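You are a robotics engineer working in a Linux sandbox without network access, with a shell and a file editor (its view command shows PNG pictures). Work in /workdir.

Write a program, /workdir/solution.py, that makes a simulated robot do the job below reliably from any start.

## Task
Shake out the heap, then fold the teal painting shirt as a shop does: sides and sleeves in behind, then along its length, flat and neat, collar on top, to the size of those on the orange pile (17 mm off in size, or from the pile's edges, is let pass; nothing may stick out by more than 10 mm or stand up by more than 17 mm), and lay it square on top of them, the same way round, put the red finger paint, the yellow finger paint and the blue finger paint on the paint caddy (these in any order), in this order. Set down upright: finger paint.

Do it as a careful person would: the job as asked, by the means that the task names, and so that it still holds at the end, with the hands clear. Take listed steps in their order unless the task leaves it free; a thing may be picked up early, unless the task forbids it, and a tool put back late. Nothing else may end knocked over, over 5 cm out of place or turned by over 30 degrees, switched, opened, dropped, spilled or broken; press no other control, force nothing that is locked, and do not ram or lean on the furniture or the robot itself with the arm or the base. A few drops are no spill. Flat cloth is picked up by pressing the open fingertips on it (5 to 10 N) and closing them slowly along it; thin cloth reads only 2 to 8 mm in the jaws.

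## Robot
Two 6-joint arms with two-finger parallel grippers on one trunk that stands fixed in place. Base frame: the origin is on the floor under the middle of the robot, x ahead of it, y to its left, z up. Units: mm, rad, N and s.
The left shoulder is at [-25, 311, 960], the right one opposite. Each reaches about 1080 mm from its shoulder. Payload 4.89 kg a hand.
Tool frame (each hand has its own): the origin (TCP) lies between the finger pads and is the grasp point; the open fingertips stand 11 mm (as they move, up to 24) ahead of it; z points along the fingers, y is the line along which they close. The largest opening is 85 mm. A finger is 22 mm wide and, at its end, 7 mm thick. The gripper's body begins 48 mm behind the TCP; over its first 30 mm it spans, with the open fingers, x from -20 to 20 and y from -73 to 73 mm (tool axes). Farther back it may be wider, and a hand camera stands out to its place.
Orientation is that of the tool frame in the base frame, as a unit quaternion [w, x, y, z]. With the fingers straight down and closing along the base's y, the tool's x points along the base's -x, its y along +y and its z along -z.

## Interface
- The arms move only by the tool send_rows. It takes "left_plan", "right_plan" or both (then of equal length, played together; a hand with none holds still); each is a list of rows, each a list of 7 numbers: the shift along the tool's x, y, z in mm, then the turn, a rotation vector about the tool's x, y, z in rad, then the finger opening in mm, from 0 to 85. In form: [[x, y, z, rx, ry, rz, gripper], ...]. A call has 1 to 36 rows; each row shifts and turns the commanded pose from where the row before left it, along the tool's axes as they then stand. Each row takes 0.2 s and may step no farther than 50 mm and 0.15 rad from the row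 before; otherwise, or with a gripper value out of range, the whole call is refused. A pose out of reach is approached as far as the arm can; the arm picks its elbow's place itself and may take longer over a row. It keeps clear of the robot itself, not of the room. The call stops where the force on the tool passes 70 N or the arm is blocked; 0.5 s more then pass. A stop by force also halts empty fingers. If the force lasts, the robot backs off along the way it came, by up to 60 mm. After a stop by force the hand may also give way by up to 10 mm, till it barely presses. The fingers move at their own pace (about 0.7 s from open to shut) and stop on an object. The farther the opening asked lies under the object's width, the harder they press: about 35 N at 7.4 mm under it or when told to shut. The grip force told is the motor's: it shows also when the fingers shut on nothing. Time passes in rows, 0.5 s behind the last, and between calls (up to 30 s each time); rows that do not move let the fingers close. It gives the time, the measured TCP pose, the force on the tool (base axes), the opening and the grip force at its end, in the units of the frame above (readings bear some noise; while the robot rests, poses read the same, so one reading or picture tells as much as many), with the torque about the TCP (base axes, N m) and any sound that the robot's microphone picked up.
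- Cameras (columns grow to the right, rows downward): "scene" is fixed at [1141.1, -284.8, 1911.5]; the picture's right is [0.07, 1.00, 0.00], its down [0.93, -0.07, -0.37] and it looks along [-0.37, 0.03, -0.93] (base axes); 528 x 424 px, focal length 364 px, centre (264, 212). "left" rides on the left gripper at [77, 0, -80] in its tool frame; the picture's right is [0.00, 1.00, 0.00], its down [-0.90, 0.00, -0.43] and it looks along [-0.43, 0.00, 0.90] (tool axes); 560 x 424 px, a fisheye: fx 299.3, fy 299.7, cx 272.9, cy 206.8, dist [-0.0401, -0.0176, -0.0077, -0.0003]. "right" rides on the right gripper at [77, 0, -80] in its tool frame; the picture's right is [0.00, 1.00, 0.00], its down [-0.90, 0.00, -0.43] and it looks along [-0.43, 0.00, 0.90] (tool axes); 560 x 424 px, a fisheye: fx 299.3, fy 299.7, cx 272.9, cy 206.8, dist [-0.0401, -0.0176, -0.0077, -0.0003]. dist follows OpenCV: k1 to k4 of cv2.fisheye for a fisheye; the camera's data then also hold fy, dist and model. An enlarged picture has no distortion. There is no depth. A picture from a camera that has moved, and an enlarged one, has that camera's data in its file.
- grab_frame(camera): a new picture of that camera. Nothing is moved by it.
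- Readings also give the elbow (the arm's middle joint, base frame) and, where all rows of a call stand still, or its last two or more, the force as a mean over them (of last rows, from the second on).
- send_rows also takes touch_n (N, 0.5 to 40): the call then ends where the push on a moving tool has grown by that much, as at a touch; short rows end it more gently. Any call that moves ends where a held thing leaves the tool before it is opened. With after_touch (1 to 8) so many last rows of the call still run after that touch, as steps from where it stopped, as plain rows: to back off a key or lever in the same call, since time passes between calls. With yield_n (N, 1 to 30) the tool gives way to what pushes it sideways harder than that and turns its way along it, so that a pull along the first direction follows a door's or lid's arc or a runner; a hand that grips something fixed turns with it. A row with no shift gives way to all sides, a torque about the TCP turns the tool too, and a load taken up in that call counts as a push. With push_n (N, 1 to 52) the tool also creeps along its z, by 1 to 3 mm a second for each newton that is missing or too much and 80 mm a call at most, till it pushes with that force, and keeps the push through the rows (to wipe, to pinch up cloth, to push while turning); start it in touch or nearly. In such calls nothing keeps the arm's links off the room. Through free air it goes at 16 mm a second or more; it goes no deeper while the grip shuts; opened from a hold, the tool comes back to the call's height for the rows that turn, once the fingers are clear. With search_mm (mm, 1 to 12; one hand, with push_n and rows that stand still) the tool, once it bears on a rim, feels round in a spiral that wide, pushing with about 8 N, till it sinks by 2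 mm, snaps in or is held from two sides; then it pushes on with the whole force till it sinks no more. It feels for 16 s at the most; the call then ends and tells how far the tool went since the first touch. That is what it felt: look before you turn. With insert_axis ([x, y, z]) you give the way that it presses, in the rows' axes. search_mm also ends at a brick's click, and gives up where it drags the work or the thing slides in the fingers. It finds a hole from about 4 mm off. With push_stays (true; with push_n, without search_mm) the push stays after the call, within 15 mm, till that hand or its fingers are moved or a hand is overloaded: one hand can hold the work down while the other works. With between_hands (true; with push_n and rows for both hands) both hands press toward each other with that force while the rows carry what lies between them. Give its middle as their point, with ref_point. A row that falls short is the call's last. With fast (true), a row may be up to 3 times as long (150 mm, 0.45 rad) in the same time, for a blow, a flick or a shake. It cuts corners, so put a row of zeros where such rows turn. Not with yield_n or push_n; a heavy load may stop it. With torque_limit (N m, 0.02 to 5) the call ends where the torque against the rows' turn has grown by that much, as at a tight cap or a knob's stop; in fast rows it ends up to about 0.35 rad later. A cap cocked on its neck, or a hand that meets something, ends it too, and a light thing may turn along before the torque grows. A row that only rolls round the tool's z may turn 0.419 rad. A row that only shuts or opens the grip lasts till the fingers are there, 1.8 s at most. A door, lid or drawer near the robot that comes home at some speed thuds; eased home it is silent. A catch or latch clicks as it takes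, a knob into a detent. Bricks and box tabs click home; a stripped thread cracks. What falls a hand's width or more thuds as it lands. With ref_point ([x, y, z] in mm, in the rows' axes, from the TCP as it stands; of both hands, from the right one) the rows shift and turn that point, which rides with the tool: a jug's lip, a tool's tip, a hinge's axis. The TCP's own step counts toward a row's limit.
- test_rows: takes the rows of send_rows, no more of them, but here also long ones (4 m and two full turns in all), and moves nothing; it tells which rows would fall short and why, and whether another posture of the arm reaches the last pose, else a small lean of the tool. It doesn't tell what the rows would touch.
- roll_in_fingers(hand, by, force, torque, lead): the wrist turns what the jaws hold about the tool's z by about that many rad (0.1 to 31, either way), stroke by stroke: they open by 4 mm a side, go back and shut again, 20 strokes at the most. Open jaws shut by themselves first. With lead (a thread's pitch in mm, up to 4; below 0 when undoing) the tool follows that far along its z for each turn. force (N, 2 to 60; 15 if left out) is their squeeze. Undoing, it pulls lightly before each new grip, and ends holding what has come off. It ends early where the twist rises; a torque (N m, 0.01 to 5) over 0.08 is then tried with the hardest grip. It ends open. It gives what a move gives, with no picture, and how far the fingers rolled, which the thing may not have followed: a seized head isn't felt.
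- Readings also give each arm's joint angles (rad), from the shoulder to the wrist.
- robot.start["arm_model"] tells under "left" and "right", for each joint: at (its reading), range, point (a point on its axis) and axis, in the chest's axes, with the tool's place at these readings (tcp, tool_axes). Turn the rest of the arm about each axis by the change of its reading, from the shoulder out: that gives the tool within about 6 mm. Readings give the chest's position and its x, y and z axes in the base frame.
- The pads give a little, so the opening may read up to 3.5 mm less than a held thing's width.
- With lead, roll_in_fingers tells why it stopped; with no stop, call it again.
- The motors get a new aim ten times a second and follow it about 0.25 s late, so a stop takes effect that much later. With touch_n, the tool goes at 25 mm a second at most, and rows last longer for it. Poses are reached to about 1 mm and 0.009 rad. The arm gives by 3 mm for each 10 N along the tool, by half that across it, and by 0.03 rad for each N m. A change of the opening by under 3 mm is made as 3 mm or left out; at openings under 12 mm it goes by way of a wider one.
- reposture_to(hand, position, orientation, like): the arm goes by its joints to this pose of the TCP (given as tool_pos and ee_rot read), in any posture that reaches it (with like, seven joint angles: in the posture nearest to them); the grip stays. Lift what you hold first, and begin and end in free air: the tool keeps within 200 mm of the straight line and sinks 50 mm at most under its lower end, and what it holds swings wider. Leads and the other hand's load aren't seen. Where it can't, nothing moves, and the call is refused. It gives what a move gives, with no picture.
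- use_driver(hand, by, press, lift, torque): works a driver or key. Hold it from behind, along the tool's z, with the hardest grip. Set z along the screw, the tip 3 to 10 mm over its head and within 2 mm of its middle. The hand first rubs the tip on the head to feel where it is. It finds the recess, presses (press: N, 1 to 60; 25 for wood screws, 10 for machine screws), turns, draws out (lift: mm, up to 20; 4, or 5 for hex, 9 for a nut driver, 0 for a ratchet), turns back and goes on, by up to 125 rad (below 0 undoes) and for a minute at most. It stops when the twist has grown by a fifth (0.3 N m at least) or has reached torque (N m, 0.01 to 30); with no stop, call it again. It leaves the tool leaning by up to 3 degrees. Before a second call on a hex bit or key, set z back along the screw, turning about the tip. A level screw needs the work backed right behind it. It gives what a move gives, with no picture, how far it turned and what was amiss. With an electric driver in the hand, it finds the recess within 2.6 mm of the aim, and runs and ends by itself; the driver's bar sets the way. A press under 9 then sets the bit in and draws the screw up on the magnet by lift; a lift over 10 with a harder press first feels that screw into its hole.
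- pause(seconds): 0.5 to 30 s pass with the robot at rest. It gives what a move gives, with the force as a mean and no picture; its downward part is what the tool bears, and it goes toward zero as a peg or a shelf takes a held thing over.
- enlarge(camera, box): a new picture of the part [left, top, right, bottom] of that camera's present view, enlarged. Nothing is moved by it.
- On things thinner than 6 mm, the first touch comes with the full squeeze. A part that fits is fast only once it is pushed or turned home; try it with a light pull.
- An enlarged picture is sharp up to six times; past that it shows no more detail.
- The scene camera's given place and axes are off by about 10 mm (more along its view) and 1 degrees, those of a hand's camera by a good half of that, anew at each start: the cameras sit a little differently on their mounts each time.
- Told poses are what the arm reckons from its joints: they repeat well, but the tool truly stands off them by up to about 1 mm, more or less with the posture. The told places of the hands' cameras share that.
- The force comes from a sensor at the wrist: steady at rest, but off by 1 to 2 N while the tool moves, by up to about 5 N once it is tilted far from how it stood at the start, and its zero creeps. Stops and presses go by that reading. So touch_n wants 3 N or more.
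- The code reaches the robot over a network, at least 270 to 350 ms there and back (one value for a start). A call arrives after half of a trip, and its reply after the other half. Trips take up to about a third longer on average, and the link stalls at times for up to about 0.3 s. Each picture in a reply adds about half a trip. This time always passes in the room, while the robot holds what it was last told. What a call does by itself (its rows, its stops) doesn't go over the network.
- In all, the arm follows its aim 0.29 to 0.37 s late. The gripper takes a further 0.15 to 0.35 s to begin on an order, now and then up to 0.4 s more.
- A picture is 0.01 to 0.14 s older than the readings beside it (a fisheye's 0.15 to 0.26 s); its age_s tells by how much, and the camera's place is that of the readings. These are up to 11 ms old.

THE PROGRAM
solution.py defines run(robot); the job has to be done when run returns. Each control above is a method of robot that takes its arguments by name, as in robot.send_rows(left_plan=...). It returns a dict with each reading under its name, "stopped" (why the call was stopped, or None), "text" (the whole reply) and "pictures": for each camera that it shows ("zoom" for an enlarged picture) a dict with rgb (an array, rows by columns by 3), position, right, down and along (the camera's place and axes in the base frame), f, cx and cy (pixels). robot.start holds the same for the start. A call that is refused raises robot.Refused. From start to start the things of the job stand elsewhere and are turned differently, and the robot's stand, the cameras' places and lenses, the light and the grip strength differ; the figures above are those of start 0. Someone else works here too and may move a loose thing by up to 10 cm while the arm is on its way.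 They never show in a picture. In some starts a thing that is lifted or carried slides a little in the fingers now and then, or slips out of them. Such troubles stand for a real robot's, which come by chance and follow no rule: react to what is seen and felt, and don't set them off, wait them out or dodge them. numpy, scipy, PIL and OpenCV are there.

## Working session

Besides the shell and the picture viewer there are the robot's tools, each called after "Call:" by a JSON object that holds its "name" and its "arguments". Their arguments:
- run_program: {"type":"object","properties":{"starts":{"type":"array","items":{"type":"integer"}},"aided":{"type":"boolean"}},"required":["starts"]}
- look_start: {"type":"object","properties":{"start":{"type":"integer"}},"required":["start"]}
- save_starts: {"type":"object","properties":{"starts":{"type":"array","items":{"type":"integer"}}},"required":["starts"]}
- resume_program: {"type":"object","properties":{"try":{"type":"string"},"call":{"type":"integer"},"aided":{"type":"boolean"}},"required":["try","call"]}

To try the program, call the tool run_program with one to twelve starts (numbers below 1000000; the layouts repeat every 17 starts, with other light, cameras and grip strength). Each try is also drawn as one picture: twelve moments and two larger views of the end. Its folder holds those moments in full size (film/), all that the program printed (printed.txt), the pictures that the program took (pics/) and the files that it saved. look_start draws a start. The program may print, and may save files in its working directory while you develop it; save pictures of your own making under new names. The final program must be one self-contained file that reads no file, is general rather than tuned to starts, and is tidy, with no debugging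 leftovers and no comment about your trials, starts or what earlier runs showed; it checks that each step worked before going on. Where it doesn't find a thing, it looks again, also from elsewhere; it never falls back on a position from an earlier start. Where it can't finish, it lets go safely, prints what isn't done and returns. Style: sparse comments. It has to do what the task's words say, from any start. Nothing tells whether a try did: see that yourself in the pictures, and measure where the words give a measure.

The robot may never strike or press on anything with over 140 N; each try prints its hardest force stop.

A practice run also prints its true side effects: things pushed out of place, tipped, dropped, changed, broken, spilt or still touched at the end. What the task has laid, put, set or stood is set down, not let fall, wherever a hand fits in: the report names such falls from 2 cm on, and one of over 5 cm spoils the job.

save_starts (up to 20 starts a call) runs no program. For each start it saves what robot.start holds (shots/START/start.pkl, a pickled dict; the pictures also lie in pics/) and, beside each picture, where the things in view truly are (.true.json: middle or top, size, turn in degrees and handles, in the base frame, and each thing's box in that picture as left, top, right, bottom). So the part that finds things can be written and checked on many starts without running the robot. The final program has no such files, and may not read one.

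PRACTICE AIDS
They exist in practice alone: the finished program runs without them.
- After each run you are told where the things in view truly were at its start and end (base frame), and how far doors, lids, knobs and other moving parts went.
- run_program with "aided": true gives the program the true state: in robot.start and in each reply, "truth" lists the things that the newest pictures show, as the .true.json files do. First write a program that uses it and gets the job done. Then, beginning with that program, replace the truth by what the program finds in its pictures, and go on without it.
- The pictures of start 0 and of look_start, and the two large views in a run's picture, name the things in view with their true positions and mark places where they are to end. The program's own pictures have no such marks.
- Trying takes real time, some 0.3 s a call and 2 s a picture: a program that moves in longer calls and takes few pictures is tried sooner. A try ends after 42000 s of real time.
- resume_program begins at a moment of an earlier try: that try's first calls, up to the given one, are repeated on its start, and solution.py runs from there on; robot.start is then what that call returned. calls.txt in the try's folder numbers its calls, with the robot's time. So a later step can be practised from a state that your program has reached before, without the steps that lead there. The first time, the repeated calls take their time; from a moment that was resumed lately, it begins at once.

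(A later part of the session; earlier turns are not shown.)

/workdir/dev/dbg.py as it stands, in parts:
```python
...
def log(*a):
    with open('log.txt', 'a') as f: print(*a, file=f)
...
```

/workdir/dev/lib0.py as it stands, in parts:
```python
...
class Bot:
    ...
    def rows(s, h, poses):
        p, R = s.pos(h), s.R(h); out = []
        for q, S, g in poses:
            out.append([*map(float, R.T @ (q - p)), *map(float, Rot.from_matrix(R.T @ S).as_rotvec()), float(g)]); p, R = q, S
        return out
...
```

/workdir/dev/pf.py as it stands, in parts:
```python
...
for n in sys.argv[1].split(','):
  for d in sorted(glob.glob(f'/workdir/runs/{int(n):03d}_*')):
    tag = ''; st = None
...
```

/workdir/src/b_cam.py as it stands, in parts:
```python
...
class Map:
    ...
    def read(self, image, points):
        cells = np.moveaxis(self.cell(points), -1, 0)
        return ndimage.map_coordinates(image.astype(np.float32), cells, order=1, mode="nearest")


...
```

Call:
{"name": "run_program", "arguments": {"starts": [170,171,173,175,176,177,179,181,182,183,184,186], "aided": true}}

```text
start 170: the program ran to its end; ended at 133 s after 56 calls; force stops 0; side effects: paint shirt is still touched; picture: runs/029_start170/film.png
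truly, at the start (base frame, mm): teal painting shirt middle [737.0, 237.0, 772.0], its own corners (two of the hem, then the upper outer ends) [[652.0, 223.0, 742.0], [729.0, 241.0, 741.0], [783.0, 137.0, 741.0], [681.0, 311.0, 741.0]], the middle of its top edge [826.0, 207.0, 742.0], 21% lying open; finger paint middle [767.0, -667.0, 772.0], turned -73.0 degrees; paint caddy middle [957.0, -681.0, 761.0], turned 20.0 degrees; finger paint middle [787.0, -749.0, 772.0], turned -73.0 degrees; finger paint middle [666.0, -760.0, 769.0], turned -111.0 degrees
truly, at the end (base frame, mm): teal painting shirt middle [536.0, -127.0, 887.0], its own corners (two of the hem, then the upper outer ends) [[555.0, -196.0, 711.0], [491.0, -117.0, 650.0], [566.0, -87.0, 798.0], [506.0, -145.0, 958.0]], the middle of its top edge [584.0, -123.0, 1047.0], 12% lying open; finger paint middle [767.0, -667.0, 772.0], turned -73.0 degrees; paint caddy middle [957.0, -681.0, 761.0], turned 20.0 degrees; finger paint middle [787.0, -749.0, 772.0], turned -73.0 degrees; finger paint middle [666.0, -760.0, 769.0], turned -111.0 degrees

start 171: the program ran to its end; ended at 224 s after 85 calls; force stops 0; side effects: none; picture: runs/029_start171/film.png
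truly, at the start (base frame, mm): teal painting shirt middle [866.0, 495.0, 772.0], its own corners (two of the hem, then the upper outer ends) [[781.0, 479.0, 742.0], [858.0, 499.0, 741.0], [914.0, 396.0, 741.0], [809.0, 568.0, 741.0]], the middle of its top edge [956.0, 467.0, 742.0], 20% lying open; finger paint middle [833.0, -443.0, 772.0], turned -97.0 degrees; paint caddy middle [1002.0, -512.0, 761.0], turned -17.0 degrees; finger paint middle [825.0, -535.0, 772.0], turned -80.0 degrees; finger paint middle [757.0, -474.0, 772.0], turned -97.0 degrees
truly, at the end (base frame, mm): teal painting shirt middle [912.0, 187.0, 799.0], its own corners (two of the hem, then the upper outer ends) [[996.0, 202.0, 797.0], [994.0, 169.0, 799.0], [959.0, 189.0, 801.0], [961.0, 161.0, 817.0]], the middle of its top edge [1026.0, 196.0, 783.0], 28% lying open; finger paint middle [833.0, -443.0, 772.0], turned -97.0 degrees; paint caddy middle [1002.0, -512.0, 761.0], turned -17.0 degrees; finger paint middle [825.0, -535.0, 772.0], turned -80.0 degrees; finger paint middle [757.0, -474.0, 772.0], turned -97.0 degrees; folded painting shirt middle [925.0, 199.0, 771.0], turned -89.0 degrees; folded painting shirt middle [936.0, 191.0, 750.0], turned -92.0 degrees; paint board middle [868.0, -489.0, 743.0], turned -97.0 degrees

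start 173: the program ran to its end; ended at 207 s after 76 calls; force stops 0; side effects: none; picture: runs/029_start173/film.png
truly, at the start (base frame, mm): teal painting shirt middle [861.0, 192.0, 772.0], its own corners (two of the hem, then the upper outer ends) [[777.0, 173.0, 742.0], [853.0, 195.0, 741.0], [914.0, 95.0, 741.0], [801.0, 263.0, 741.0]], the middle of its top edge [952.0, 168.0, 742.0], 20% lying open; finger paint middle [779.0, -731.0, 772.0], turned -67.0 degrees; paint caddy middle [933.0, -715.0, 761.0], turned 94.0 degrees; finger paint middle [807.0, -811.0, 772.0], turned -67.0 degrees; finger paint middle [726.0, -816.0, 772.0], turned 31.0 degrees
truly, at the end (base frame, mm): teal painting shirt middle [894.0, -98.0, 798.0], its own corners (two of the hem, then the upper outer ends) [[948.0, -76.0, 803.0], [973.0, -147.0, 795.0], [953.0, -66.0, 812.0], [931.0, -146.0, 811.0]], the middle of its top edge [987.0, -107.0, 783.0], 26% lying open; finger paint middle [779.0, -731.0, 772.0], turned -67.0 degrees; paint caddy middle [933.0, -715.0, 761.0], turned 94.0 degrees; finger paint middle [807.0, -811.0, 772.0], turned -67.0 degrees; finger paint middle [726.0, -816.0, 772.0], turned 31.0 degrees; folded painting shirt middle [900.0, -96.0, 771.0], turned -98.0 degrees; folded painting shirt middle [909.0, -111.0, 750.0], turned -100.0 degrees; paint board middle [833.0, -754.0, 743.0], turned -67.0 degrees

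start 175: the program ran to its end; ended at 304 s after 123 calls; force stops 0; side effects: none; picture: runs/029_start175/film.png
truly, at the start (base frame, mm): teal painting shirt middle [789.0, 138.0, 772.0], its own corners (two of the hem, then the upper outer ends) [[702.0, 131.0, 742.0], [781.0, 143.0, 741.0], [828.0, 35.0, 741.0], [738.0, 217.0, 741.0]], the middle of its top edge [876.0, 103.0, 742.0], 21% lying open; finger paint middle [776.0, -796.0, 772.0], turned -80.0 degrees; paint caddy middle [929.0, -868.0, 761.0], turned -69.0 degrees; finger paint middle [773.0, -866.0, 772.0], turned -163.0 degrees; finger paint middle [595.0, -793.0, 759.0], turned 88.0 degrees; folded painting shirt middle [837.0, -130.0, 771.0], turned -61.0 degrees; folded painting shirt middle [849.0, -136.0, 750.0], turned -64.0 degrees
truly, at the end (base frame, mm): teal painting shirt middle [838.0, -132.0, 796.0], its own corners (two of the hem, then the upper outer ends) [[889.0, -32.0, 797.0], [930.0, -155.0, 791.0], [887.0, -91.0, 800.0], [897.0, -108.0, 807.0]], the middle of its top edge [923.0, -80.0, 783.0], 29% lying open; finger paint middle [947.0, -833.0, 777.0], turned -76.0 degrees; paint caddy middle [929.0, -868.0, 761.0], turned -69.0 degrees; finger paint middle [909.0, -909.0, 777.0], turned 140.0 degrees; finger paint middle [968.0, -890.0, 777.0], turned -103.0 degrees; paint board middle [796.0, -838.0, 743.0], turned -97.0 degrees; folded painting shirt middle [836.0, -132.0, 771.0], turned -62.0 degrees; folded painting shirt middle [849.0, -137.0, 750.0], turned -64.0 degrees

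start 176: the program ran to its end; ended at 209 s after 75 calls; force stops 0; side effects: none; picture: runs/029_start176/film.png
truly, at the start (base frame, mm): teal painting shirt middle [748.0, 143.0, 772.0], its own corners (two of the hem, then the upper outer ends) [[663.0, 130.0, 742.0], [740.0, 147.0, 741.0], [793.0, 42.0, 741.0], [694.0, 218.0, 741.0]], the middle of its top edge [837.0, 112.0, 742.0], 20% lying open; finger paint middle [736.0, -816.0, 772.0], turned -80.0 degrees; paint caddy middle [917.0, -851.0, 761.0], turned 50.0 degrees; finger paint middle [746.0, -899.0, 772.0], turned -80.0 degrees; finger paint middle [643.0, -857.0, 772.0], turned -31.0 degrees; folded painting shirt middle [897.0, -111.0, 771.0], turned -79.0 degrees; folded painting shirt middle [911.0, -110.0, 750.0], turned -81.0 degrees
truly, at the end (base frame, mm): teal painting shirt middle [888.0, -107.0, 796.0], its own corners (two of the hem, then the upper outer ends) [[971.0, -1.0, 787.0], [982.0, -142.0, 796.0], [929.0, -102.0, 792.0], [940.0, -113.0, 801.0]], the middle of its top edge [990.0, -89.0, 784.0], 28% lying open; finger paint middle [736.0, -816.0, 772.0], turned -80.0 degrees; paint caddy middle [917.0, -851.0, 761.0], turned 50.0 degrees; finger paint middle [746.0, -899.0, 772.0], turned -80.0 degrees; finger paint middle [643.0, -857.0, 772.0], turned -31.0 degrees; folded painting shirt middle [894.0, -110.0, 771.0], turned -79.0 degrees; folded painting shirt middle [908.0, -110.0, 750.0], turned -82.0 degrees; paint board middle [783.0, -850.0, 743.0], turned -80.0 degrees

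start 177: the program ran to its end; ended at 236 s after 85 calls; force stops 0; side effects: none; picture: runs/029_start177/film.png
truly, at the start (base frame, mm): teal painting shirt middle [791.0, 491.0, 772.0], its own corners (two of the hem, then the upper outer ends) [[707.0, 469.0, 742.0], [783.0, 494.0, 741.0], [847.0, 396.0, 741.0], [728.0, 560.0, 741.0]], the middle of its top edge [883.0, 470.0, 742.0], 20% lying open; finger paint middle [820.0, -420.0, 772.0], turned 118.0 degrees; paint caddy middle [992.0, -460.0, 761.0], turned -66.0 degrees; finger paint middle [828.0, -525.0, 772.0], turned 102.0 degrees; finger paint middle [718.0, -490.0, 772.0], turned 100.0 degrees; folded painting shirt middle [901.0, 204.0, 771.0], turned -76.0 degrees; paint board middle [861.0, -464.0, 743.0], turned -75.0 degrees; folded painting shirt middle [915.0, 205.0, 750.0], turned -79.0 degrees
truly, at the end (base frame, mm): teal painting shirt middle [894.0, 191.0, 798.0], its own corners (two of the hem, then the upper outer ends) [[958.0, 233.0, 787.0], [963.0, 197.0, 788.0], [981.0, 189.0, 784.0], [935.0, 186.0, 805.0]], the middle of its top edge [1019.0, 232.0, 785.0], 30% lying open; finger paint middle [820.0, -420.0, 772.0], turned 118.0 degrees; paint caddy middle [992.0, -460.0, 761.0], turned -66.0 degrees; finger paint middle [828.0, -525.0, 772.0], turned 102.0 degrees; finger paint middle [718.0, -490.0, 772.0], turned 100.0 degrees; folded painting shirt middle [901.0, 205.0, 771.0], turned -75.0 degrees; folded painting shirt middle [914.0, 206.0, 750.0], turned -78.0 degrees; paint board middle [861.0, -464.0, 743.0], turned -75.0 degrees

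start 179: the program ran to its end; ended at 204 s after 76 calls; force stops 0; side effects: none; picture: runs/029_start179/film.png
truly, at the start (base frame, mm): teal painting shirt middle [815.0, 247.0, 772.0], its own corners (two of the hem, then the upper outer ends) [[731.0, 228.0, 742.0], [807.0, 250.0, 741.0], [868.0, 149.0, 741.0], [755.0, 318.0, 741.0]], the middle of its top edge [906.0, 222.0, 742.0], 20% lying open; finger paint middle [768.0, -658.0, 772.0], turned -9.0 degrees; paint caddy middle [871.0, -707.0, 761.0], turned -87.0 degrees; finger paint middle [748.0, -755.0, 772.0], turned -87.0 degrees; finger paint middle [679.0, -714.0, 772.0], turned -87.0 degrees
truly, at the end (base frame, mm): teal painting shirt middle [912.0, -19.0, 797.0], its own corners (two of the hem, then the upper outer ends) [[1033.0, 26.0, 804.0], [988.0, -108.0, 792.0], [963.0, -37.0, 798.0], [944.0, -60.0, 805.0]], the middle of its top edge [1013.0, -45.0, 797.0], 28% lying open; finger paint middle [768.0, -658.0, 772.0], turned -9.0 degrees; paint caddy middle [871.0, -707.0, 761.0], turned -87.0 degrees; finger paint middle [748.0, -755.0, 772.0], turned -87.0 degrees; finger paint middle [679.0, -714.0, 772.0], turned -87.0 degrees; folded painting shirt middle [915.0, -22.0, 771.0], turned -111.0 degrees; folded painting shirt middle [921.0, -30.0, 750.0], turned -113.0 degrees; paint board middle [791.0, -711.0, 743.0], turned -87.0 degrees

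start 181: the program ran to its end; ended at 318 s after 130 calls; force stops 0; side effects: none; picture: runs/029_start181/film.png
truly, at the start (base frame, mm): teal painting shirt middle [817.0, 239.0, 772.0], its own corners (two of the hem, then the upper outer ends) [[734.0, 215.0, 742.0], [808.0, 242.0, 741.0], [875.0, 145.0, 741.0], [752.0, 306.0, 741.0]], the middle of its top edge [909.0, 220.0, 742.0], 20% lying open; finger paint middle [752.0, -688.0, 772.0], turned -82.0 degrees; paint caddy middle [954.0, -719.0, 761.0], turned -12.0 degrees; finger paint middle [780.0, -766.0, 772.0], turned 47.0 degrees; finger paint middle [606.0, -757.0, 760.0], turned -91.0 degrees; folded painting shirt middle [837.0, -50.0, 771.0], turned -105.0 degrees; folded painting shirt middle [844.0, -62.0, 750.0], turned -107.0 degrees
truly, at the end (base frame, mm): teal painting shirt middle [815.0, -57.0, 796.0], its own corners (two of the hem, then the upper outer ends) [[902.0, -49.0, 802.0], [886.0, -106.0, 792.0], [870.0, -124.0, 792.0], [858.0, -71.0, 803.0]], the middle of its top edge [938.0, -62.0, 789.0], 31% lying open; finger paint middle [989.0, -693.0, 774.0], turned -79.0 degrees; paint caddy middle [954.0, -719.0, 761.0], turned -12.0 degrees; finger paint middle [923.0, -742.0, 779.0], turned 43.0 degrees; finger paint middle [984.0, -747.0, 775.0], turned -12.0 degrees; paint board middle [798.0, -724.0, 743.0], turned -82.0 degrees; folded painting shirt middle [831.0, -48.0, 771.0], turned -106.0 degrees; folded painting shirt middle [840.0, -59.0, 750.0], turned -108.0 degrees

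start 182: the program ran to its end; ended at 205 s after 79 calls; force stops 0; side effects: none; picture: runs/029_start182/film.png
truly, at the start (base frame, mm): teal painting shirt middle [799.0, 245.0, 772.0], its own corners (two of the hem, then the upper outer ends) [[714.0, 229.0, 742.0], [791.0, 249.0, 741.0], [847.0, 146.0, 741.0], [742.0, 318.0, 741.0]], the middle of its top edge [889.0, 217.0, 742.0], 21% lying open; finger paint middle [727.0, -703.0, 772.0], turned -71.0 degrees; paint caddy middle [907.0, -658.0, 761.0], turned -124.0 degrees; finger paint middle [742.0, -774.0, 772.0], turned 54.0 degrees; finger paint middle [672.0, -764.0, 772.0], turned -71.0 degrees
truly, at the end (base frame, mm): teal painting shirt middle [860.0, -44.0, 798.0], its own corners (two of the hem, then the upper outer ends) [[917.0, 53.0, 800.0], [942.0, -48.0, 801.0], [911.0, -12.0, 805.0], [901.0, -91.0, 804.0]], the middle of its top edge [959.0, -32.0, 783.0], 27% lying open; finger paint middle [727.0, -703.0, 772.0], turned -71.0 degrees; paint caddy middle [907.0, -658.0, 761.0], turned -124.0 degrees; finger paint middle [742.0, -774.0, 772.0], turned 54.0 degrees; finger paint middle [672.0, -764.0, 772.0], turned -71.0 degrees; folded painting shirt middle [866.0, -45.0, 771.0], turned -85.0 degrees; folded painting shirt middle [880.0, -49.0, 750.0], turned -88.0 degrees; paint board middle [778.0, -729.0, 743.0], turned -71.0 degrees

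start 183: the program ran to its end; ended at 219 s after 82 calls; force stops 0; side effects: none; picture: runs/029_start183/film.png
truly, at the start (base frame, mm): teal painting shirt middle [854.0, 490.0, 772.0], its own corners (two of the hem, then the upper outer ends) [[768.0, 479.0, 742.0], [846.0, 494.0, 741.0], [897.0, 388.0, 741.0], [801.0, 566.0, 741.0]], the middle of its top edge [942.0, 457.0, 742.0], 20% lying open; finger paint middle [808.0, -417.0, 772.0], turned -67.0 degrees; paint caddy middle [1007.0, -501.0, 759.0], turned 119.0 degrees; finger paint middle [836.0, -497.0, 772.0], turned -67.0 degrees; finger paint middle [758.0, -482.0, 772.0], turned -67.0 degrees; folded painting shirt middle [883.0, 233.0, 771.0], turned -85.0 degrees; folded painting shirt middle [897.0, 229.0, 750.0], turned -87.0 degrees
truly, at the end (base frame, mm): teal painting shirt middle [879.0, 238.0, 798.0], its own corners (two of the hem, then the upper outer ends) [[939.0, 342.0, 800.0], [966.0, 186.0, 795.0], [920.0, 276.0, 804.0], [942.0, 228.0, 807.0]], the middle of its top edge [981.0, 226.0, 783.0], 28% lying open; finger paint middle [808.0, -417.0, 772.0], turned -67.0 degrees; paint caddy middle [1007.0, -501.0, 759.0], turned 119.0 degrees; finger paint middle [836.0, -497.0, 772.0], turned -67.0 degrees; finger paint middle [758.0, -482.0, 772.0], turned -67.0 degrees; folded painting shirt middle [883.0, 232.0, 771.0], turned -85.0 degrees; folded painting shirt middle [897.0, 229.0, 750.0], turned -88.0 degrees; paint board middle [861.0, -441.0, 743.0], turned -67.0 degrees

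start 184: the program ran to its end; ended at 204 s after 76 calls; force stops 0; side effects: none; picture: runs/029_start184/film.png
truly, at the start (base frame, mm): teal painting shirt middle [787.0, 341.0, 772.0], its own corners (two of the hem, then the upper outer ends) [[703.0, 322.0, 742.0], [779.0, 344.0, 741.0], [839.0, 243.0, 741.0], [728.0, 412.0, 741.0]], the middle of its top edge [878.0, 316.0, 742.0], 21% lying open; finger paint middle [757.0, -604.0, 772.0], turned 29.0 degrees; paint caddy middle [925.0, -622.0, 761.0], turned -106.0 degrees; finger paint middle [756.0, -699.0, 772.0], turned -81.0 degrees; finger paint middle [683.0, -666.0, 772.0], turned -81.0 degrees; paint board middle [794.0, -650.0, 743.0], turned -81.0 degrees; folded painting shirt middle [886.0, 71.0, 771.0], turned -104.0 degrees; folded painting shirt middle [893.0, 60.0, 750.0], turned -107.0 degrees
truly, at the end (base frame, mm): teal painting shirt middle [877.0, 72.0, 799.0], its own corners (two of the hem, then the upper outer ends) [[960.0, 100.0, 811.0], [959.0, 12.0, 792.0], [923.0, 76.0, 795.0], [898.0, 9.0, 811.0]], the middle of its top edge [972.0, 49.0, 786.0], 25% lying open; finger paint middle [757.0, -604.0, 772.0], turned 29.0 degrees; paint caddy middle [925.0, -622.0, 761.0], turned -106.0 degrees; finger paint middle [756.0, -699.0, 772.0], turned -81.0 degrees; finger paint middle [683.0, -666.0, 772.0], turned -81.0 degrees; folded painting shirt middle [883.0, 72.0, 771.0], turned -105.0 degrees; folded painting shirt middle [891.0, 61.0, 750.0], turned -108.0 degrees; paint board middle [794.0, -650.0, 743.0], turned -81.0 degrees

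start 186: the program ran to its end; ended at 204 s after 76 calls; force stops 0; side effects: none; picture: runs/029_start186/film.png
truly, at the start (base frame, mm): teal painting shirt middle [788.0, 496.0, 772.0], its own corners (two of the hem, then the upper outer ends) [[703.0, 483.0, 742.0], [780.0, 500.0, 741.0], [833.0, 395.0, 741.0], [733.0, 571.0, 741.0]], the middle of its top edge [877.0, 465.0, 742.0], 20% lying open; finger paint middle [869.0, -434.0, 772.0], turned -81.0 degrees; paint caddy middle [958.0, -512.0, 761.0], turned -107.0 degrees; finger paint middle [826.0, -516.0, 772.0], turned -107.0 degrees; finger paint middle [751.0, -435.0, 772.0], turned -127.0 degrees; paint board middle [881.0, -489.0, 743.0], turned -107.0 degrees
truly, at the end (base frame, mm): teal painting shirt middle [930.0, 222.0, 803.0], its own corners (two of the hem, then the upper outer ends) [[1008.0, 263.0, 783.0], [987.0, 203.0, 787.0], [965.0, 237.0, 799.0], [988.0, 187.0, 806.0]], the middle of its top edge [1015.0, 188.0, 783.0], 24% lying open; finger paint middle [869.0, -434.0, 772.0], turned -81.0 degrees; paint caddy middle [958.0, -512.0, 761.0], turned -107.0 degrees; finger paint middle [826.0, -516.0, 772.0], turned -107.0 degrees; finger paint middle [751.0, -435.0, 772.0], turned -127.0 degrees; folded painting shirt middle [946.0, 218.0, 771.0], turned -106.0 degrees; folded painting shirt middle [952.0, 207.0, 750.0], turned -109.0 degrees; paint board middle [881.0, -489.0, 743.0], turned -107.0 degrees
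```

```bash
cd /workdir; python3 dev/an.py 29 - 1.0; grep -H "TROUBLE\|SPARE\|SHORT" runs/029_*/log.txt | cut -c1-160
```

```text
170 42 TROUBLE the shirt slipped from the fingers
171 48 | w [177,177,169] h0h1t2t3n [80,101,60,142,94] top 777 | x -116..108 224x212 85/-93 95/-103 92/-113 tips 28 n -5 top 825 med 812
173 42 | w [167,167,165] h0h1t2t3n [66,121,25,134,87] top 770 | x -111..116 227x191 86/-86 88/-89 89/-96 tips 82 n 1 top 822 med 811
175 48 | w [172,175,180] h0h1t2t3n [32,134,45,145,86] top 773 | x -109..118 227x212 91/-90 106/-104 103/-98 tips 20 n 5 top 820 med 808
176 48 | w [177,181,190] h0h1t2t3n [55,149,49,140,89] top 769 | x -111..112 223x209 90/-88 103/-90 111/-97 tips 13 n 2 top 822 med 809
177 42 | w [174,180,167] h0h1t2t3n [61,75,37,142,86] top 777 | x -113..126 239x214 90/-84 96/-105 89/-112 tips -9 n -4 top 827 med 812
179 48 | w [173,175,184] h0h1t2t3n [42,139,50,144,69] top 773 | x -110..113 223x211 92/-80 100/-93 106/-105 tips 28 n 14 top 822 med 812
181 42 | w [176,178,182] h0h1t2t3n [26,104,60,140,86] top 780 | x -115..111 226x232 96/-97 103/-111 95/-118 tips -48 n 16 top 823 med 809
182 42 | w [169,169,169] h0h1t2t3n [46,103,31,134,77] top 778 | x -112..109 221x200 85/-79 91/-92 98/-102 tips 78 n 5 top 822 med 809
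183 48 | w [179,176,168] h0h1t2t3n [62,109,31,133,98] top 770 | x -109..112 221x207 89/-84 103/-91 110/-95 tips 50 n -15 top 821 med 811
184 48 | w [167,165,163] h0h1t2t3n [44,100,38,154,75] top 765 | x -111..110 221x191 83/-76 90/-90 91/-99 tips 71 n 1 top 824 med 813
186 42 | w [175,171,165] h0h1t2t3n [41,105,37,147,85] top 765 | x -111..95 206x200 80/-82 99/-92 93/-96 tips 42 n -10 top 831 med 821
runs/029_start170/log.txt:TROUBLE the shirt slipped from the fingers
runs/029_start173/log.txt:   SPARE gap fold_sides -1 3 / 21 [705, -329, 807] [938, -363, 808]
runs/029_start186/log.txt:   SPARE fold_onto_pile right 12 / 15 1 [787, -64, 851] [0.26 1.34 0.   0.09 1.01 1.47 0.22] 1
runs/029_start186/log.txt:   SPARE gap fold_onto_pile 0 4 / 7 [706, -65, 763] [786, -64, 763]
runs/029_start186/log.txt:   SPARE gap fold_onto_pile 0 0 / 2 [706, -65, 761] [786, -64, 762]
runs/029_start186/log.txt:   SPARE gap fold_onto_pile 0 0 / 8 [706, -65, 761] [786, -64, 762]
runs/029_start186/log.txt:   SPARE gap fold_onto_pile -4 9 / 32 [711, -25, 997] [791, -48, 999]
```

View /workdir/pics/st.png

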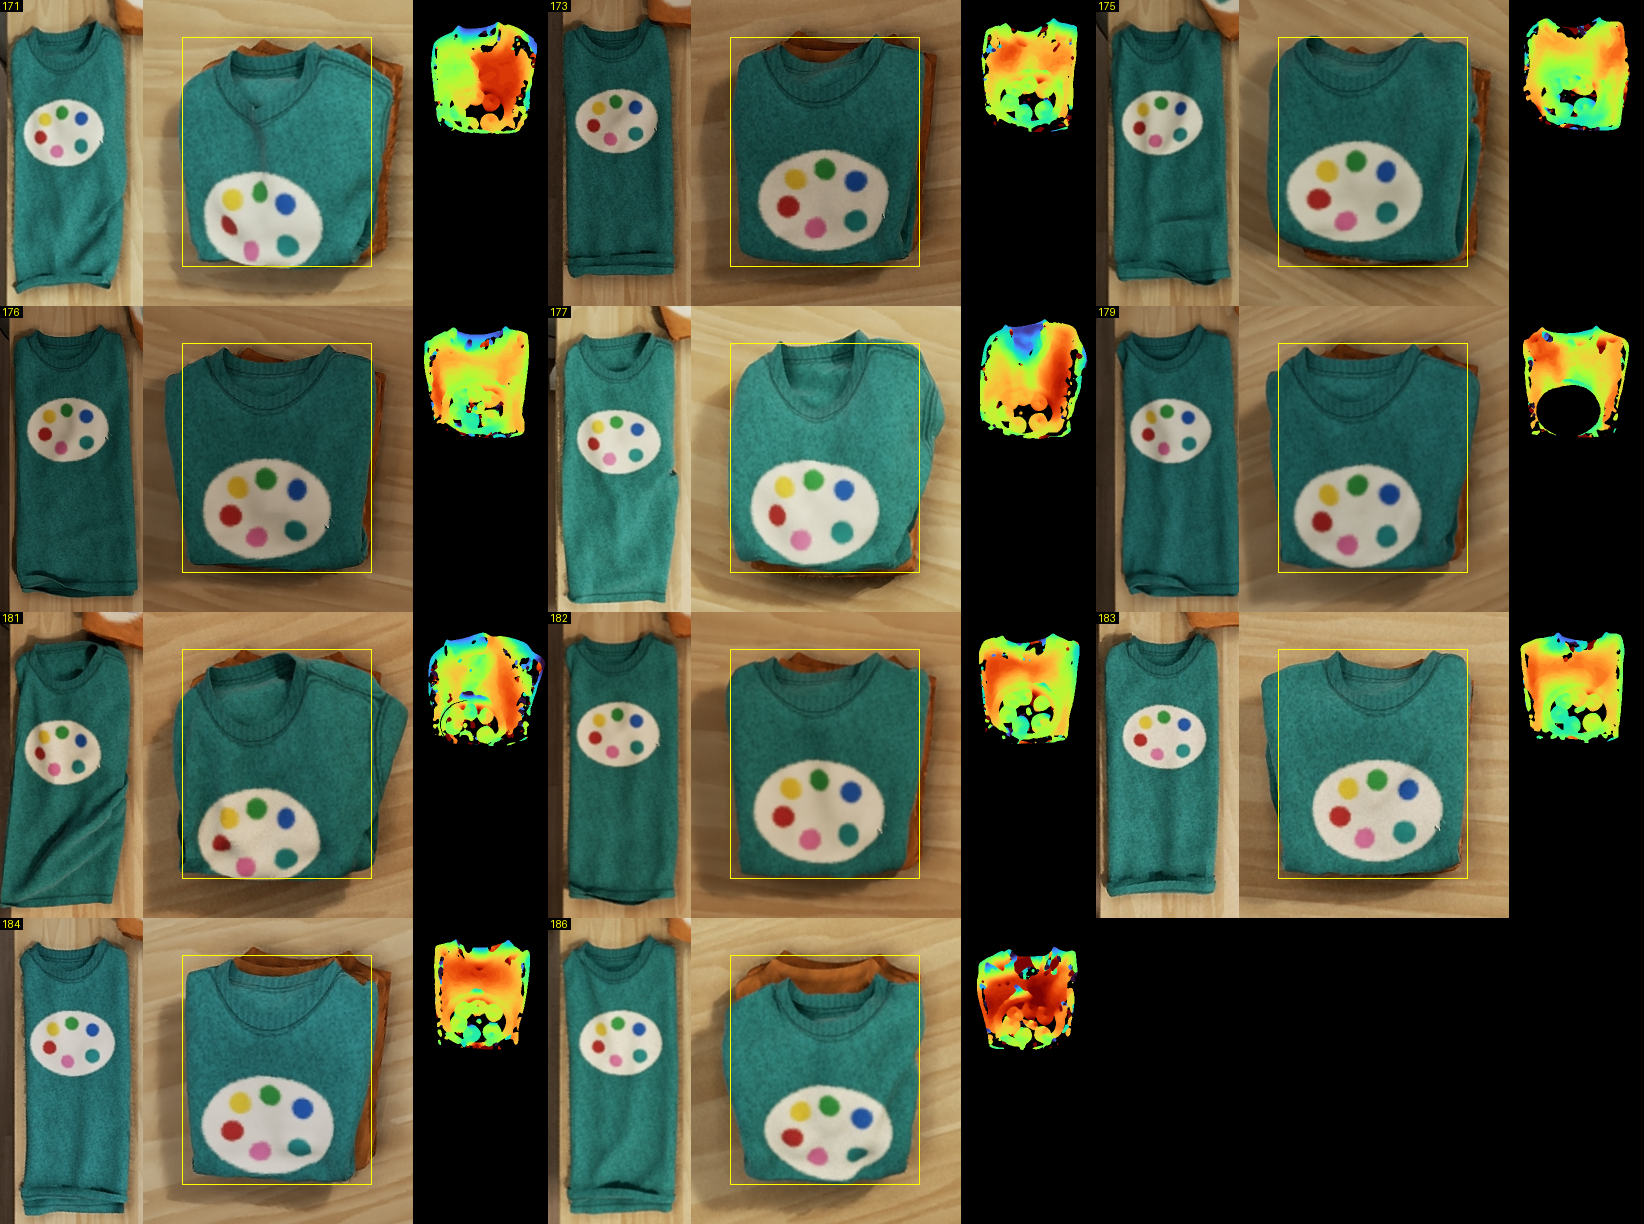

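```bash
cd /workdir; cat dev/op.py; python3 dev/op.py 29; for s in 170 171 181; do echo "--- $s"; sed -n '/== turn_over/,/== fold_onto/p' runs/029_start$s/log.txt | cut -c1-200 | sed 's/ send r[0-9]* / /'; done
```

```text
import sys, re, glob
n = int(sys.argv[1])
for d in sorted(glob.glob(f'/workdir/runs/{n:03d}_*'), key=lambda s: int(s.split('start')[1].split('_')[0])):
    out = []; 
    for l in open(d + '/log.txt'):
        if l.startswith('== ') and 'find' not in l: out.append('\n   ' + l[3:].strip()[:12] + ':' if len(sys.argv) > 2 else ' #' + l[3:].strip()[-4:])
        o = re.findall(r'\]o([\d.]+)', l)
        if o and min(map(float, o)) < 12 and out:
            s = '/'.join(x for x in o if float(x) < 12)
            if out[-1] != s: out.append(s)
    print(d.split('start')[1], ' '.join(out))
170  #rvey  #cuff 3.1  #cuff 4.0  #read 3.1/4.0  #over 6.3/4.0 3.6/4.0  #ides 4.0/4.8 3.6/3.6 0.0
171  #rvey  #cuff 2.9  #cuff 3.6  #read 2.9/3.6  #over 5.3/3.6 4.3/3.6  #ides 4.3/4.3 4.1/2.4 2.4 3.6/2.4  #pile 4.3/8.4 3.6 3.1/6.7
173  #rvey  #cuff 4.5 3.9  #cuff 3.6  #read 3.6/3.6  #over 3.1/4.8 2.8/3.9  #ides 3.6/4.5 3.6/3.9 3.9 2.8/3.1  #pile 6.4/6.7 5.3/5.9
175  #rvey  #cuff 3.3  #cuff 3.5  #read 3.3/3.5  #over 4.4/5.3 4.0/4.8  #ides 3.5/3.5 3.3/3.3 3.3 2.9/3.3  #pile 5.9/7.9 5.3/6.8  #pick  #down  #addy  #pick  #down  #addy  #pick  #down  #addy
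176  #rvey  #cuff 3.5  #cuff 4.0  #read 3.5/4.0  #over 5.6/6.1 2.9/3.5  #ides 4.0/3.5 3.5/3.2 3.2 3.5/3.2  #pile 6.7/6.4 6.1/5.6
177  #rvey  #cuff 4.8 4.0  #cuff 3.6  #read 2.5/3.6  #over 3.6/4.0 3.6/3.6  #ides 3.6/3.6 3.6/2.9 2.9 3.2/2.1  #pile 4.4/6.8 4.4 4.0 3.6/6.1
179  #rvey  #cuff 3.1  #cuff 3.5  #read 3.1/3.5  #over 5.6/4.9 3.1/4.5  #ides 3.5/3.8 3.5/3.1 3.1 3.1/2.1  #pile 6.6/6.6 5.2/5.2
181  #rvey  #cuff 2.9  #cuff 3.6  #read 2.9/3.6  #over 5.2/5.7 4.4/4.7  #ides 3.9/3.1 3.6/2.3 2.3 3.1/2.3  #pile 3.9/6.5 3.9 3.6/5.7  #pick  #down  #addy  #pick  #down  #addy  #pick  #down  #addy
182  #rvey  #cuff 4.5 2.5  #cuff 4.5  #read 2.5/4.5  #over 3.9/5.3 3.9/4.8  #ides 2.8/3.6 3.1 3.1/3.6 3.6 2.8/3.1  #pile 6.4/5.3 5.3/4.8
183  #rvey  #cuff 4.8 3.2  #cuff 2.8  #read 2.8/2.8  #over 4.0/3.5  #ides 4.5/4.0 4.0/3.5 3.5 4.0/3.2  #pile 4.5/5.2 6.0 4.8/4.5
184  #rvey  #cuff 3.5 3.1  #cuff 3.5  #read 3.1/3.5  #over 5.2/4.5 2.8/4.5  #ides 3.1/3.8 3.1/3.1 3.1 3.1/2.8  #pile 6.3/6.3 4.9/5.2
186  #rvey  #cuff 3.7 3.1  #cuff 3.7  #read 3.1/3.7  #over 3.7/3.7  #ides 3.7/3.7 3.1/3.1 3.1 2.7/2.7  #pile 5.1/6.8 5.1/6.1
--- 170
== turn_over
  spots ('left', [708, -176, 744], 'az', -88, 'tilt', 0) ('right', [717, -461, 744], 'az', -268, 'tilt', 0)
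40 t=79.7 |l[707,-176,802]F[0,0,2]o32.3|r[717,-460,802]F[0,0,0]o31.9
41 t=82.3 |l[708,-176,765]F[-2,1,8]o32.3|r[716,-460,766]F[-2,0,11]o32.3 T[698,-477,741][691,-157,741][908,-134,797][936,-539,747][865,-314,746] 0.67 810
42 t=83.7 |l[708,-176,765]F[-2,1,10]o32.8|r[716,-460,766]F[-2,0,11]o32.3 T[698,-477,741][691,-158,741][908,-134,797][936,-539,747][865,-314,746] 0.67 810
43 t=89.6 |l[709,-176,766]F[0,-1,10]o6.3|r[717,-460,767]F[0,0,11]o4.0 T[717,-478,741][702,-158,741][910,-137,796][934,-545,746][857,-315,746] 0.65 808
44 t=94.5 |l[606,-169,1204]F[0,-1,0]o3.6|r[611,-463,1206]F[0,0,0]o4.0 T[610,-481,1179][604,-158,1173][573,-136,865][594,-496,847][611,-312,785] 0.12 1192
45 grab r5 t=None  T[610,-481,1179][604,-158,1173][578,-133,864][589,-488,847][607,-313,786] 0.12 1192
46 t=104.8 |l[778,-112,899]F[-1,-1,1]o40.3|r[809,-508,893]F[0,0,0]o39.9 T[900,-478,749][913,-163,751][755,-120,747][705,-518,746][645,-310,742] 0.64 774
47 t=108.1 |l[493,-6,960]F[0,-1,0]o40.3|r[524,-616,960]F[0,0,0]o39.9
== fold_sides
  spots ('left', [675, -403, 744], 'az', -18, 'tilt', 40) ('right', [887, -406, 744], 'az', -3, 'tilt', 0)
49 t=112.8 |l[667,-400,803]F[0,0,0]o30.4|r[887,-406,802]F[0,0,0]o30.0
50 t=115.2 |l[667,-400,766]F[0,0,6]o30.9|r[887,-406,766]F[-2,0,8]o30.0 T[900,-478,749][913,-163,751][755,-120,747][706,-518,745][645,-310,742] 0.64 774
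51 t=116.5 |l[668,-400,766]F[-2,0,9]o30.9|r[887,-406,766]F[-3,0,9]o30.0
52 t=122.5 |l[668,-400,767]F[2,1,9]o4.0|r[888,-406,767]F[0,-2,10]o4.8 T[903,-468,747][916,-175,751][755,-120,747][705,-519,746][644,-319,742] 0.63 774
53 t=128.9 |l[542,-150,1130]F[0,0,0]o3.6|r[543,-471,1131]F[0,0,0]o3.6 T[505,-472,1076][595,-495,878][575,-195,801][514,-189,966][559,-114,1039] 0.15 1124
54 t=131.9 stopped in row 11 (right hand): the force on the tool changed by as mu|r[543,-502,1131]F[0,0,0]o0.0 T[526,-43,728][520,146,756][575,28,841][508,-111,965][581,-117,1049] 0.19 1125
55 grab r5 t=None  T[560,-147,711][545,14,683][598,-61,809][507,-128,960][590,-127,1051] 0.15 1124
TROUBLE the shirt slipped from the fingers
56 grab r8 t=None  T[530,-305,740][530,-293,678][547,-161,797][513,-189,966][579,-124,1044] 0.14 1124
--- 171
== turn_over
  spots ('left', [750, 53, 744], 'az', -89, 'tilt', 0) ('right', [754, -232, 744], 'az', -269, 'tilt', 0)
40 t=86.9 |l[750,52,802]F[1,0,0]o31.7|r[753,-232,802]F[0,0,0]o31.7
41 t=89.3 |l[750,52,766]F[0,0,7]o31.9|r[754,-232,765]F[0,0,7]o31.9 T[739,-250,741][736,68,741][973,98,785][977,-312,747][910,-88,746] 0.67 799
42 t=90.7 |l[750,52,766]F[0,-1,9]o31.9|r[754,-232,765]F[0,0,9]o31.9 T[740,-250,741][736,68,741][973,98,785][977,-312,747][910,-88,746] 0.67 799
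43 t=96.6 |l[752,52,766]F[2,-1,11]o5.3|r[755,-232,766]F[2,2,11]o3.6 T[755,-250,741][750,67,741][973,98,784][977,-315,747][901,-88,746] 0.64 797
44 t=101.4 |l[656,55,1205]F[1,-1,0]o4.3|r[658,-235,1205]F[0,0,-1]o3.6 T[657,-253,1181][655,70,1179][635,83,859][624,-283,866][657,-99,781] 0.12 1195
45 grab r5 t=None  T[657,-253,1181][655,70,1179][637,86,859][629,-284,866][650,-98,782] 0.12 1195
46 t=111.7 |l[846,103,888]F[0,0,0]o40.3|r[850,-281,891]F[0,0,-1]o40.3 T[974,-248,757][979,63,754][767,113,757][761,-280,742][690,-95,742] 0.68 775
47 t=114.2 |l[539,220,959]F[0,0,0]o40.3|r[570,-389,960]F[1,1,-1]o40.3
== fold_sides
  spots ('left', [709, -184, 744], 'az', 1, 'tilt', 10) ('right', [946, -181, 744], 'az', 1, 'tilt', 5)
49 t=119.8 |l[715,-184,803]F[0,0,0]o30.5|r[950,-180,801]F[0,0,0]o30.5
50 t=122.2 |l[716,-185,767]F[-1,0,8]o30.7|r[951,-180,766]F[-2,0,8]o30.7 T[974,-247,758][978,63,754][767,113,757][761,-280,742][689,-95,742] 0.67 775
51 t=123.7 |l[716,-185,767]F[-1,0,8]o30.7|r[951,-180,766]F[-2,0,9]o30.7
52 t=129.6 |l[717,-184,768]F[0,2,10]o4.3|r[952,-179,767]F[0,1,8]o4.3 T[969,-230,764][990,45,758][765,112,757][757,-279,743][686,-105,742] 0.67 775
53 t=134.8 |l[589,70,1130]F[1,-1,0]o4.1|r[591,-247,1126]F[0,0,-1]o2.4 T[566,-248,1034][603,-239,869][630,33,798][548,45,970][600,115,1029] 0.21 1118
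54 t=138.8 |r[591,-298,1125]F[0,2,-1]o2.4 T[565,-292,1034][592,-268,870][636,-4,809][553,17,973][599,108,1027] 0.23 1118
55 grab r5 t=None  T[565,-293,1034][592,-267,870][637,-4,809][553,17,973][599,108,1027] 0.23 1118
56 t=147.5 |l[650,70,775]F[-2,-1,0]o3.6|r[651,-296,776]F[1,1,-1]o2.4 T[735,-274,745][754,-280,742][710,-4,743][794,21,756][748,116,750] 0.47 777
57 t=155.5 |l[540,220,959]F[1,0,0]o13.7|r[569,-390,960]F[1,0,-1]o14.4 T[729,-268,745][750,-278,742][709,-2,743][791,24,754][743,117,745] 0.48 777
== fold_onto_pile
--- 181
== turn_over
  spots ('left', [701, -227, 744], 'az', -86, 'tilt', 0) ('right', [722, -510, 744], 'az', -266, 'tilt', 0)
40 t=81.5 |l[700,-228,802]F[0,0,0]o31.7|r[722,-510,801]F[0,0,1]o32.5
41 t=83.9 |l[700,-228,765]F[-1,1,6]o31.7|r[722,-511,766]F[-1,-1,10]o32.5 T[705,-529,741][683,-213,741][940,-138,756][934,-583,741][875,-354,746] 0.69 774
42 t=85.3 |l[700,-228,765]F[-1,2,9]o31.7|r[722,-511,766]F[-1,-1,10]o32.5 T[705,-529,741][684,-213,741][940,-138,756][934,-583,741][875,-354,746] 0.69 774
43 t=91.3 |l[701,-229,766]F[1,1,10]o5.2|r[722,-511,766]F[-1,0,12]o5.7 T[722,-530,741][696,-213,741][937,-140,756][931,-588,741][864,-355,746] 0.67 773
44 t=96.1 |l[605,-180,1205]F[1,0,0]o4.4|r[610,-473,1205]F[1,0,-1]o4.7 T[608,-492,1178][603,-175,1173][580,-154,869][582,-519,847][620,-322,786] 0.14 1194
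45 grab r5 t=None  T[608,-492,1178][603,-175,1173][583,-145,870][582,-522,847][606,-323,786] 0.12 1194
46 t=106.3 |l[776,-130,909]F[1,0,0]o40.3|r[818,-521,889]F[0,-1,0]o39.5 T[900,-491,751][908,-178,752][719,-121,757][728,-532,741][641,-320,742] 0.64 782
47 t=109.8 |l[492,-40,960]F[0,0,0]o40.3|r[522,-650,959]F[1,0,1]o39.5
== fold_sides
  spots ('left', [669, -412, 744], 'az', -18, 'tilt', 45) ('right', [884, -417, 744], 'az', -3, 'tilt', 0)
49 t=114.8 |l[659,-409,803]F[1,0,1]o30.4|r[883,-417,802]F[0,-1,0]o29.6
50 t=117.2 |l[659,-410,766]F[1,0,5]o30.4|r[884,-416,766]F[-3,-1,9]o29.9
51 t=118.6 |l[659,-410,766]F[0,1,9]o30.7|r[884,-416,766]F[-3,0,9]o29.9
52 t=124.5 |l[660,-409,766]F[0,3,10]o3.9|r[885,-416,766]F[0,0,10]o3.1 T[908,-480,751][912,-188,751][721,-122,757][728,-532,741][638,-329,742] 0.63 783
53 t=130.3 |l[541,-176,1131]F[1,0,-1]o3.6|r[541,-497,1130]F[1,0,-1]o2.3 T[505,-502,1067][591,-521,879][565,-224,804][513,-218,966][533,-137,1037] 0.14 1123
54 t=133.6 stopped in row 12 (right hand): the force on the tool changed by as mu|r[542,-529,1130]F[-1,2,0]o2.3 T[498,-539,1068][553,-520,868][565,-246,810][506,-238,974][553,-138,1037] 0.18 
55 grab r7 t=None  T[513,-527,1054][527,-510,869][570,-246,812][513,-238,973][553,-136,1037] 0.21 1123
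56 t=142.4 |l[603,-181,776]F[2,-2,2]o3.1|r[602,-526,776]F[2,2,0]o2.3 T[659,-504,741][712,-520,742][666,-243,745][749,-233,761][693,-128,760] 0.49 783
57 t=151.5 |l[491,-41,961]F[0,0,-1]o14.3|r[522,-651,959]F[0,-1,0]o14.3 T[629,-508,742][707,-519,742][663,-244,743][743,-230,758][689,-121,754] 0.51 780
== fold_onto_pile
```

```bash
cd /workdir; cat > dev/ta.py <<'EOF'
"""ta.py run,...: the fold_sides pinch, lift and tauten of each try."""
import sys, re, glob, numpy as np
for n in sys.argv[1].split(','):
  for d in sorted(glob.glob(f'/workdir/runs/{int(n):03d}_*'), key=lambda s: int(s.split('start')[1].split('_')[0])):
    L = open(d + '/log.txt').read()
    if '== fold_sides' not in L: continue
    L = L.split('== fold_sides')[1].split('== fold_onto')[0]; rows = []
    for l in L.split('\n'):
        h = {a: (np.array(eval(p)), eval(f), float(o)) for a, p, f, o in re.findall(r'\|([lr])(\[.*?\])F(\[.*?\])o([\d.]+)', l)}
        T = re.search(r' T((\[[-\d,]*\]){5})', l)
        if h: rows.append((h, 'stopped' in l, np.array(eval(T.group(1).replace('][', '],['))) if T else None))
    try:
        i = [k for k, r in enumerate(rows) if 'l' in r[0] and r[0]['l'][0][2] > 1000][0]
        sp = re.search(r"'right', (\[.*?\])", L); P = np.array(eval(sp.group(1))); T0 = [r[2] for r in rows if r[2] is not None][0]
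        pin = {}
        for r in rows[:i]: pin.update(r[0])
        a, b, c = rows[i][0], rows[i + 1], rows[i + 2][0] if len(rows) > i + 2 else None
        print(d.split('start')[1], f"hem0-P {(T0[0]-P)[:2]} pinch {pin['l'][2]}/{pin['r'][2]} lift {a['l'][2]}/{a['r'][2]} span {a['l'][0][1]-a['r'][0][1]}->{a['l'][0][1]-b[0]['r'][0][1]}", 'stop' if b[1] else '    ', f"F{b[0]['r'][1][1]} o{b[0]['r'][2]}", c and f"end {c['l'][2]}/{c['r'][2]}", 'hem0', rows[i][2][0] - a['r'][0] if rows[i][2] is not None else '')
    except Exception as e: print(d[-3:], repr(e))
EOF
python3 dev/ta.py 20,26,29
```

```text
102 hem0-P [ 22 -74] pinch 3.3/3.9 lift 3.3/3.6 span 325->353 stop F2 o3.6 end 3.3/3.6 hem0 [-40 -24 -67]
103 hem0-P [ 17 -69] pinch 3.7/3.9 lift 3.2/2.8 span 326->378      F2 o2.3 end 2.8/2.3 hem0 [-31  18 -67]
104 hem0-P [ 31 -59] pinch 4.3/4.3 lift 4.1/3.5 span 324->355 stop F2 o3.5 end 3.5/3.2 hem0 [-47 -28 -55]
105 IndexError('list index out of range')
107 hem0-P [ 13 -61] pinch 3.5/4.0 lift 3.5/2.9 span 328->380      F1 o2.9 end 3.2/2.9 hem0 [-23   3 -87]
108 IndexError('list index out of range')
109 hem0-P [ 22 -71] pinch 3.9/3.1 lift 3.6/2.8 span 326->361 stop F4 o2.5 end 3.6/2.5 hem0 [-42 -19 -71]
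110 hem0-P [ 19 -69] pinch 3.6/4.5 lift 3.3/2.1 span 323->376      F1 o2.1 end 3.3/2.1 hem0 [-27  18 -84]
112 hem0-P [ 17 -77] pinch 3.2/6.1 lift 3.2/4.0 span 324->374 stop F4 o4.0 end 3.2/3.5 hem0 [-42   4 -75]
113 hem0-P [ 21 -74] pinch 3.1/3.7 lift 3.1/2.4 span 324->343 stop F3 o2.4 end 3.1/2.4 hem0 [-40  -6 -51]
116 hem0-P [ 19 -69] pinch 3.6/4.0 lift 3.2/3.6 span 326->366 stop F3 o3.6 end 2.9/3.2 hem0 [-37  -9 -62]
153 hem0-P [ 38 -72] pinch 3.7/3.7 lift 3.1/3.7 span 299->321 stop F3 o3.7 end 13.9/13.9 hem0 [-32 -44 -68]
154 hem0-P [ 61 -69] pinch 4.0/3.6 lift 3.6/3.6 span 303->321 stop F2 o3.6 end 14.4/14.4 hem0 [-12 -71 -65]
155 hem0-P [ 41 -67] pinch 4.4/3.9 lift 4.4/3.6 span 299->351      F3 o3.6 end 14.0/14.3 hem0 [-33 -49 -68]
156 hem0-P [ 41 -71] pinch 4.1/5.9 lift 1.5/3.7 span 302->341 stop F3 o3.7 end 13.7/14.1 hem0 [-36 -35 -71]
158 hem0-P [ 80 -58] pinch 3.9/3.6 lift 3.6/3.1 span 305->327 stop F5 o3.1 end 13.5/13.5 hem0 [-33 -61 -77]
159 hem0-P [ 44 -69] pinch 3.2/3.9 lift 3.2/3.2 span 303->326 stop F2 o3.2 end 14.0/14.5 hem0 [-40 -39 -59]
160 hem0-P [ 33 -62] pinch 3.2/3.6 lift 3.2/3.6 span 302->315 stop F3 o3.6 end 14.0/14.0 hem0 [-39 -43 -67]
161 hem0-P [ 36 -66] pinch 3.5/3.5 lift 3.5/2.9 span 300->326 stop F2 o1.9 end 14.1/13.6 hem0 [-38 -34 -60]
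162 hem0-P [ 47 -72] pinch 3.7/4.7 lift 3.1/4.0 span 299->319 stop F3 o4.0 end 13.9/13.6 hem0 [-34 -36 -64]
164 hem0-P [ 48 -72] pinch 4.0/4.0 lift 4.0/3.6 span 300->310 stop F4 o3.6 end 13.6/14.0 hem0 [-39 -46 -70]
166 hem0-P [ 36 -66] pinch 4.0/3.5 lift 3.5/3.5 span 301->311 stop F2 o3.5 end 13.2/14.0 hem0 [-39 -46 -68]
169 hem0-P [ 59 -49] pinch 3.6/3.9 lift 3.1/2.3 span 302->354      F3 o2.3 end 14.3/14.0 hem0 [-22 -56 -65]
170 hem0-P [ 13 -72] pinch 4.0/4.8 lift 3.6/3.6 span 321->352 stop F0 o0.0 None hem0 [-38  -1 -55]
171 hem0-P [ 28 -66] pinch 4.3/4.3 lift 4.1/2.4 span 317->368      F2 o2.4 end 3.6/2.4 hem0 [-25  -1 -92]
173 hem0-P [ 22 -70] pinch 3.6/4.5 lift 3.6/3.9 span 323->354 stop F3 o3.9 end 2.8/3.1 hem0 [-36   1 -61]
175 hem0-P [ 31 -61] pinch 3.5/3.5 lift 3.3/3.3 span 315->349 stop F3 o3.3 end 2.9/3.3 hem0 [-32 -33 -61]
176 hem0-P [ 25 -69] pinch 4.0/3.5 lift 3.5/3.2 span 315->350 stop F2 o3.2 end 3.5/3.2 hem0 [-34 -30 -59]
177 hem0-P [ 17 -70] pinch 3.6/3.6 lift 3.6/2.9 span 324->359 stop F4 o2.9 end 3.2/2.1 hem0 [-36   2 -59]
179 hem0-P [ 29 -60] pinch 3.5/3.8 lift 3.5/3.1 span 315->343 stop F3 o3.1 end 3.1/2.1 hem0 [-41 -20 -54]
181 hem0-P [ 24 -63] pinch 3.9/3.1 lift 3.6/2.3 span 321->353 stop F2 o2.3 end 3.1/2.3 hem0 [-36  -5 -63]
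182 hem0-P [ 19 -70] pinch 3.1/3.6 lift 3.1/3.6 span 321->343 stop F3 o3.6 end 2.8/3.1 hem0 [-39 -10 -51]
183 hem0-P [ 19 -70] pinch 4.5/4.0 lift 4.0/3.5 span 315->350 stop F3 o3.5 end 4.0/3.2 hem0 [-35  -7 -63]
184 hem0-P [ 20 -52] pinch 3.1/3.8 lift 3.1/3.1 span 313->366      F1 o3.1 end 3.1/2.8 hem0 [-37  -4 -55]
186 hem0-P [ 15 -53] pinch 3.7/3.7 lift 3.1/3.1 span 321->374      F1 o3.1 end 2.7/2.7 hem0 [-43  -7 -40]
```

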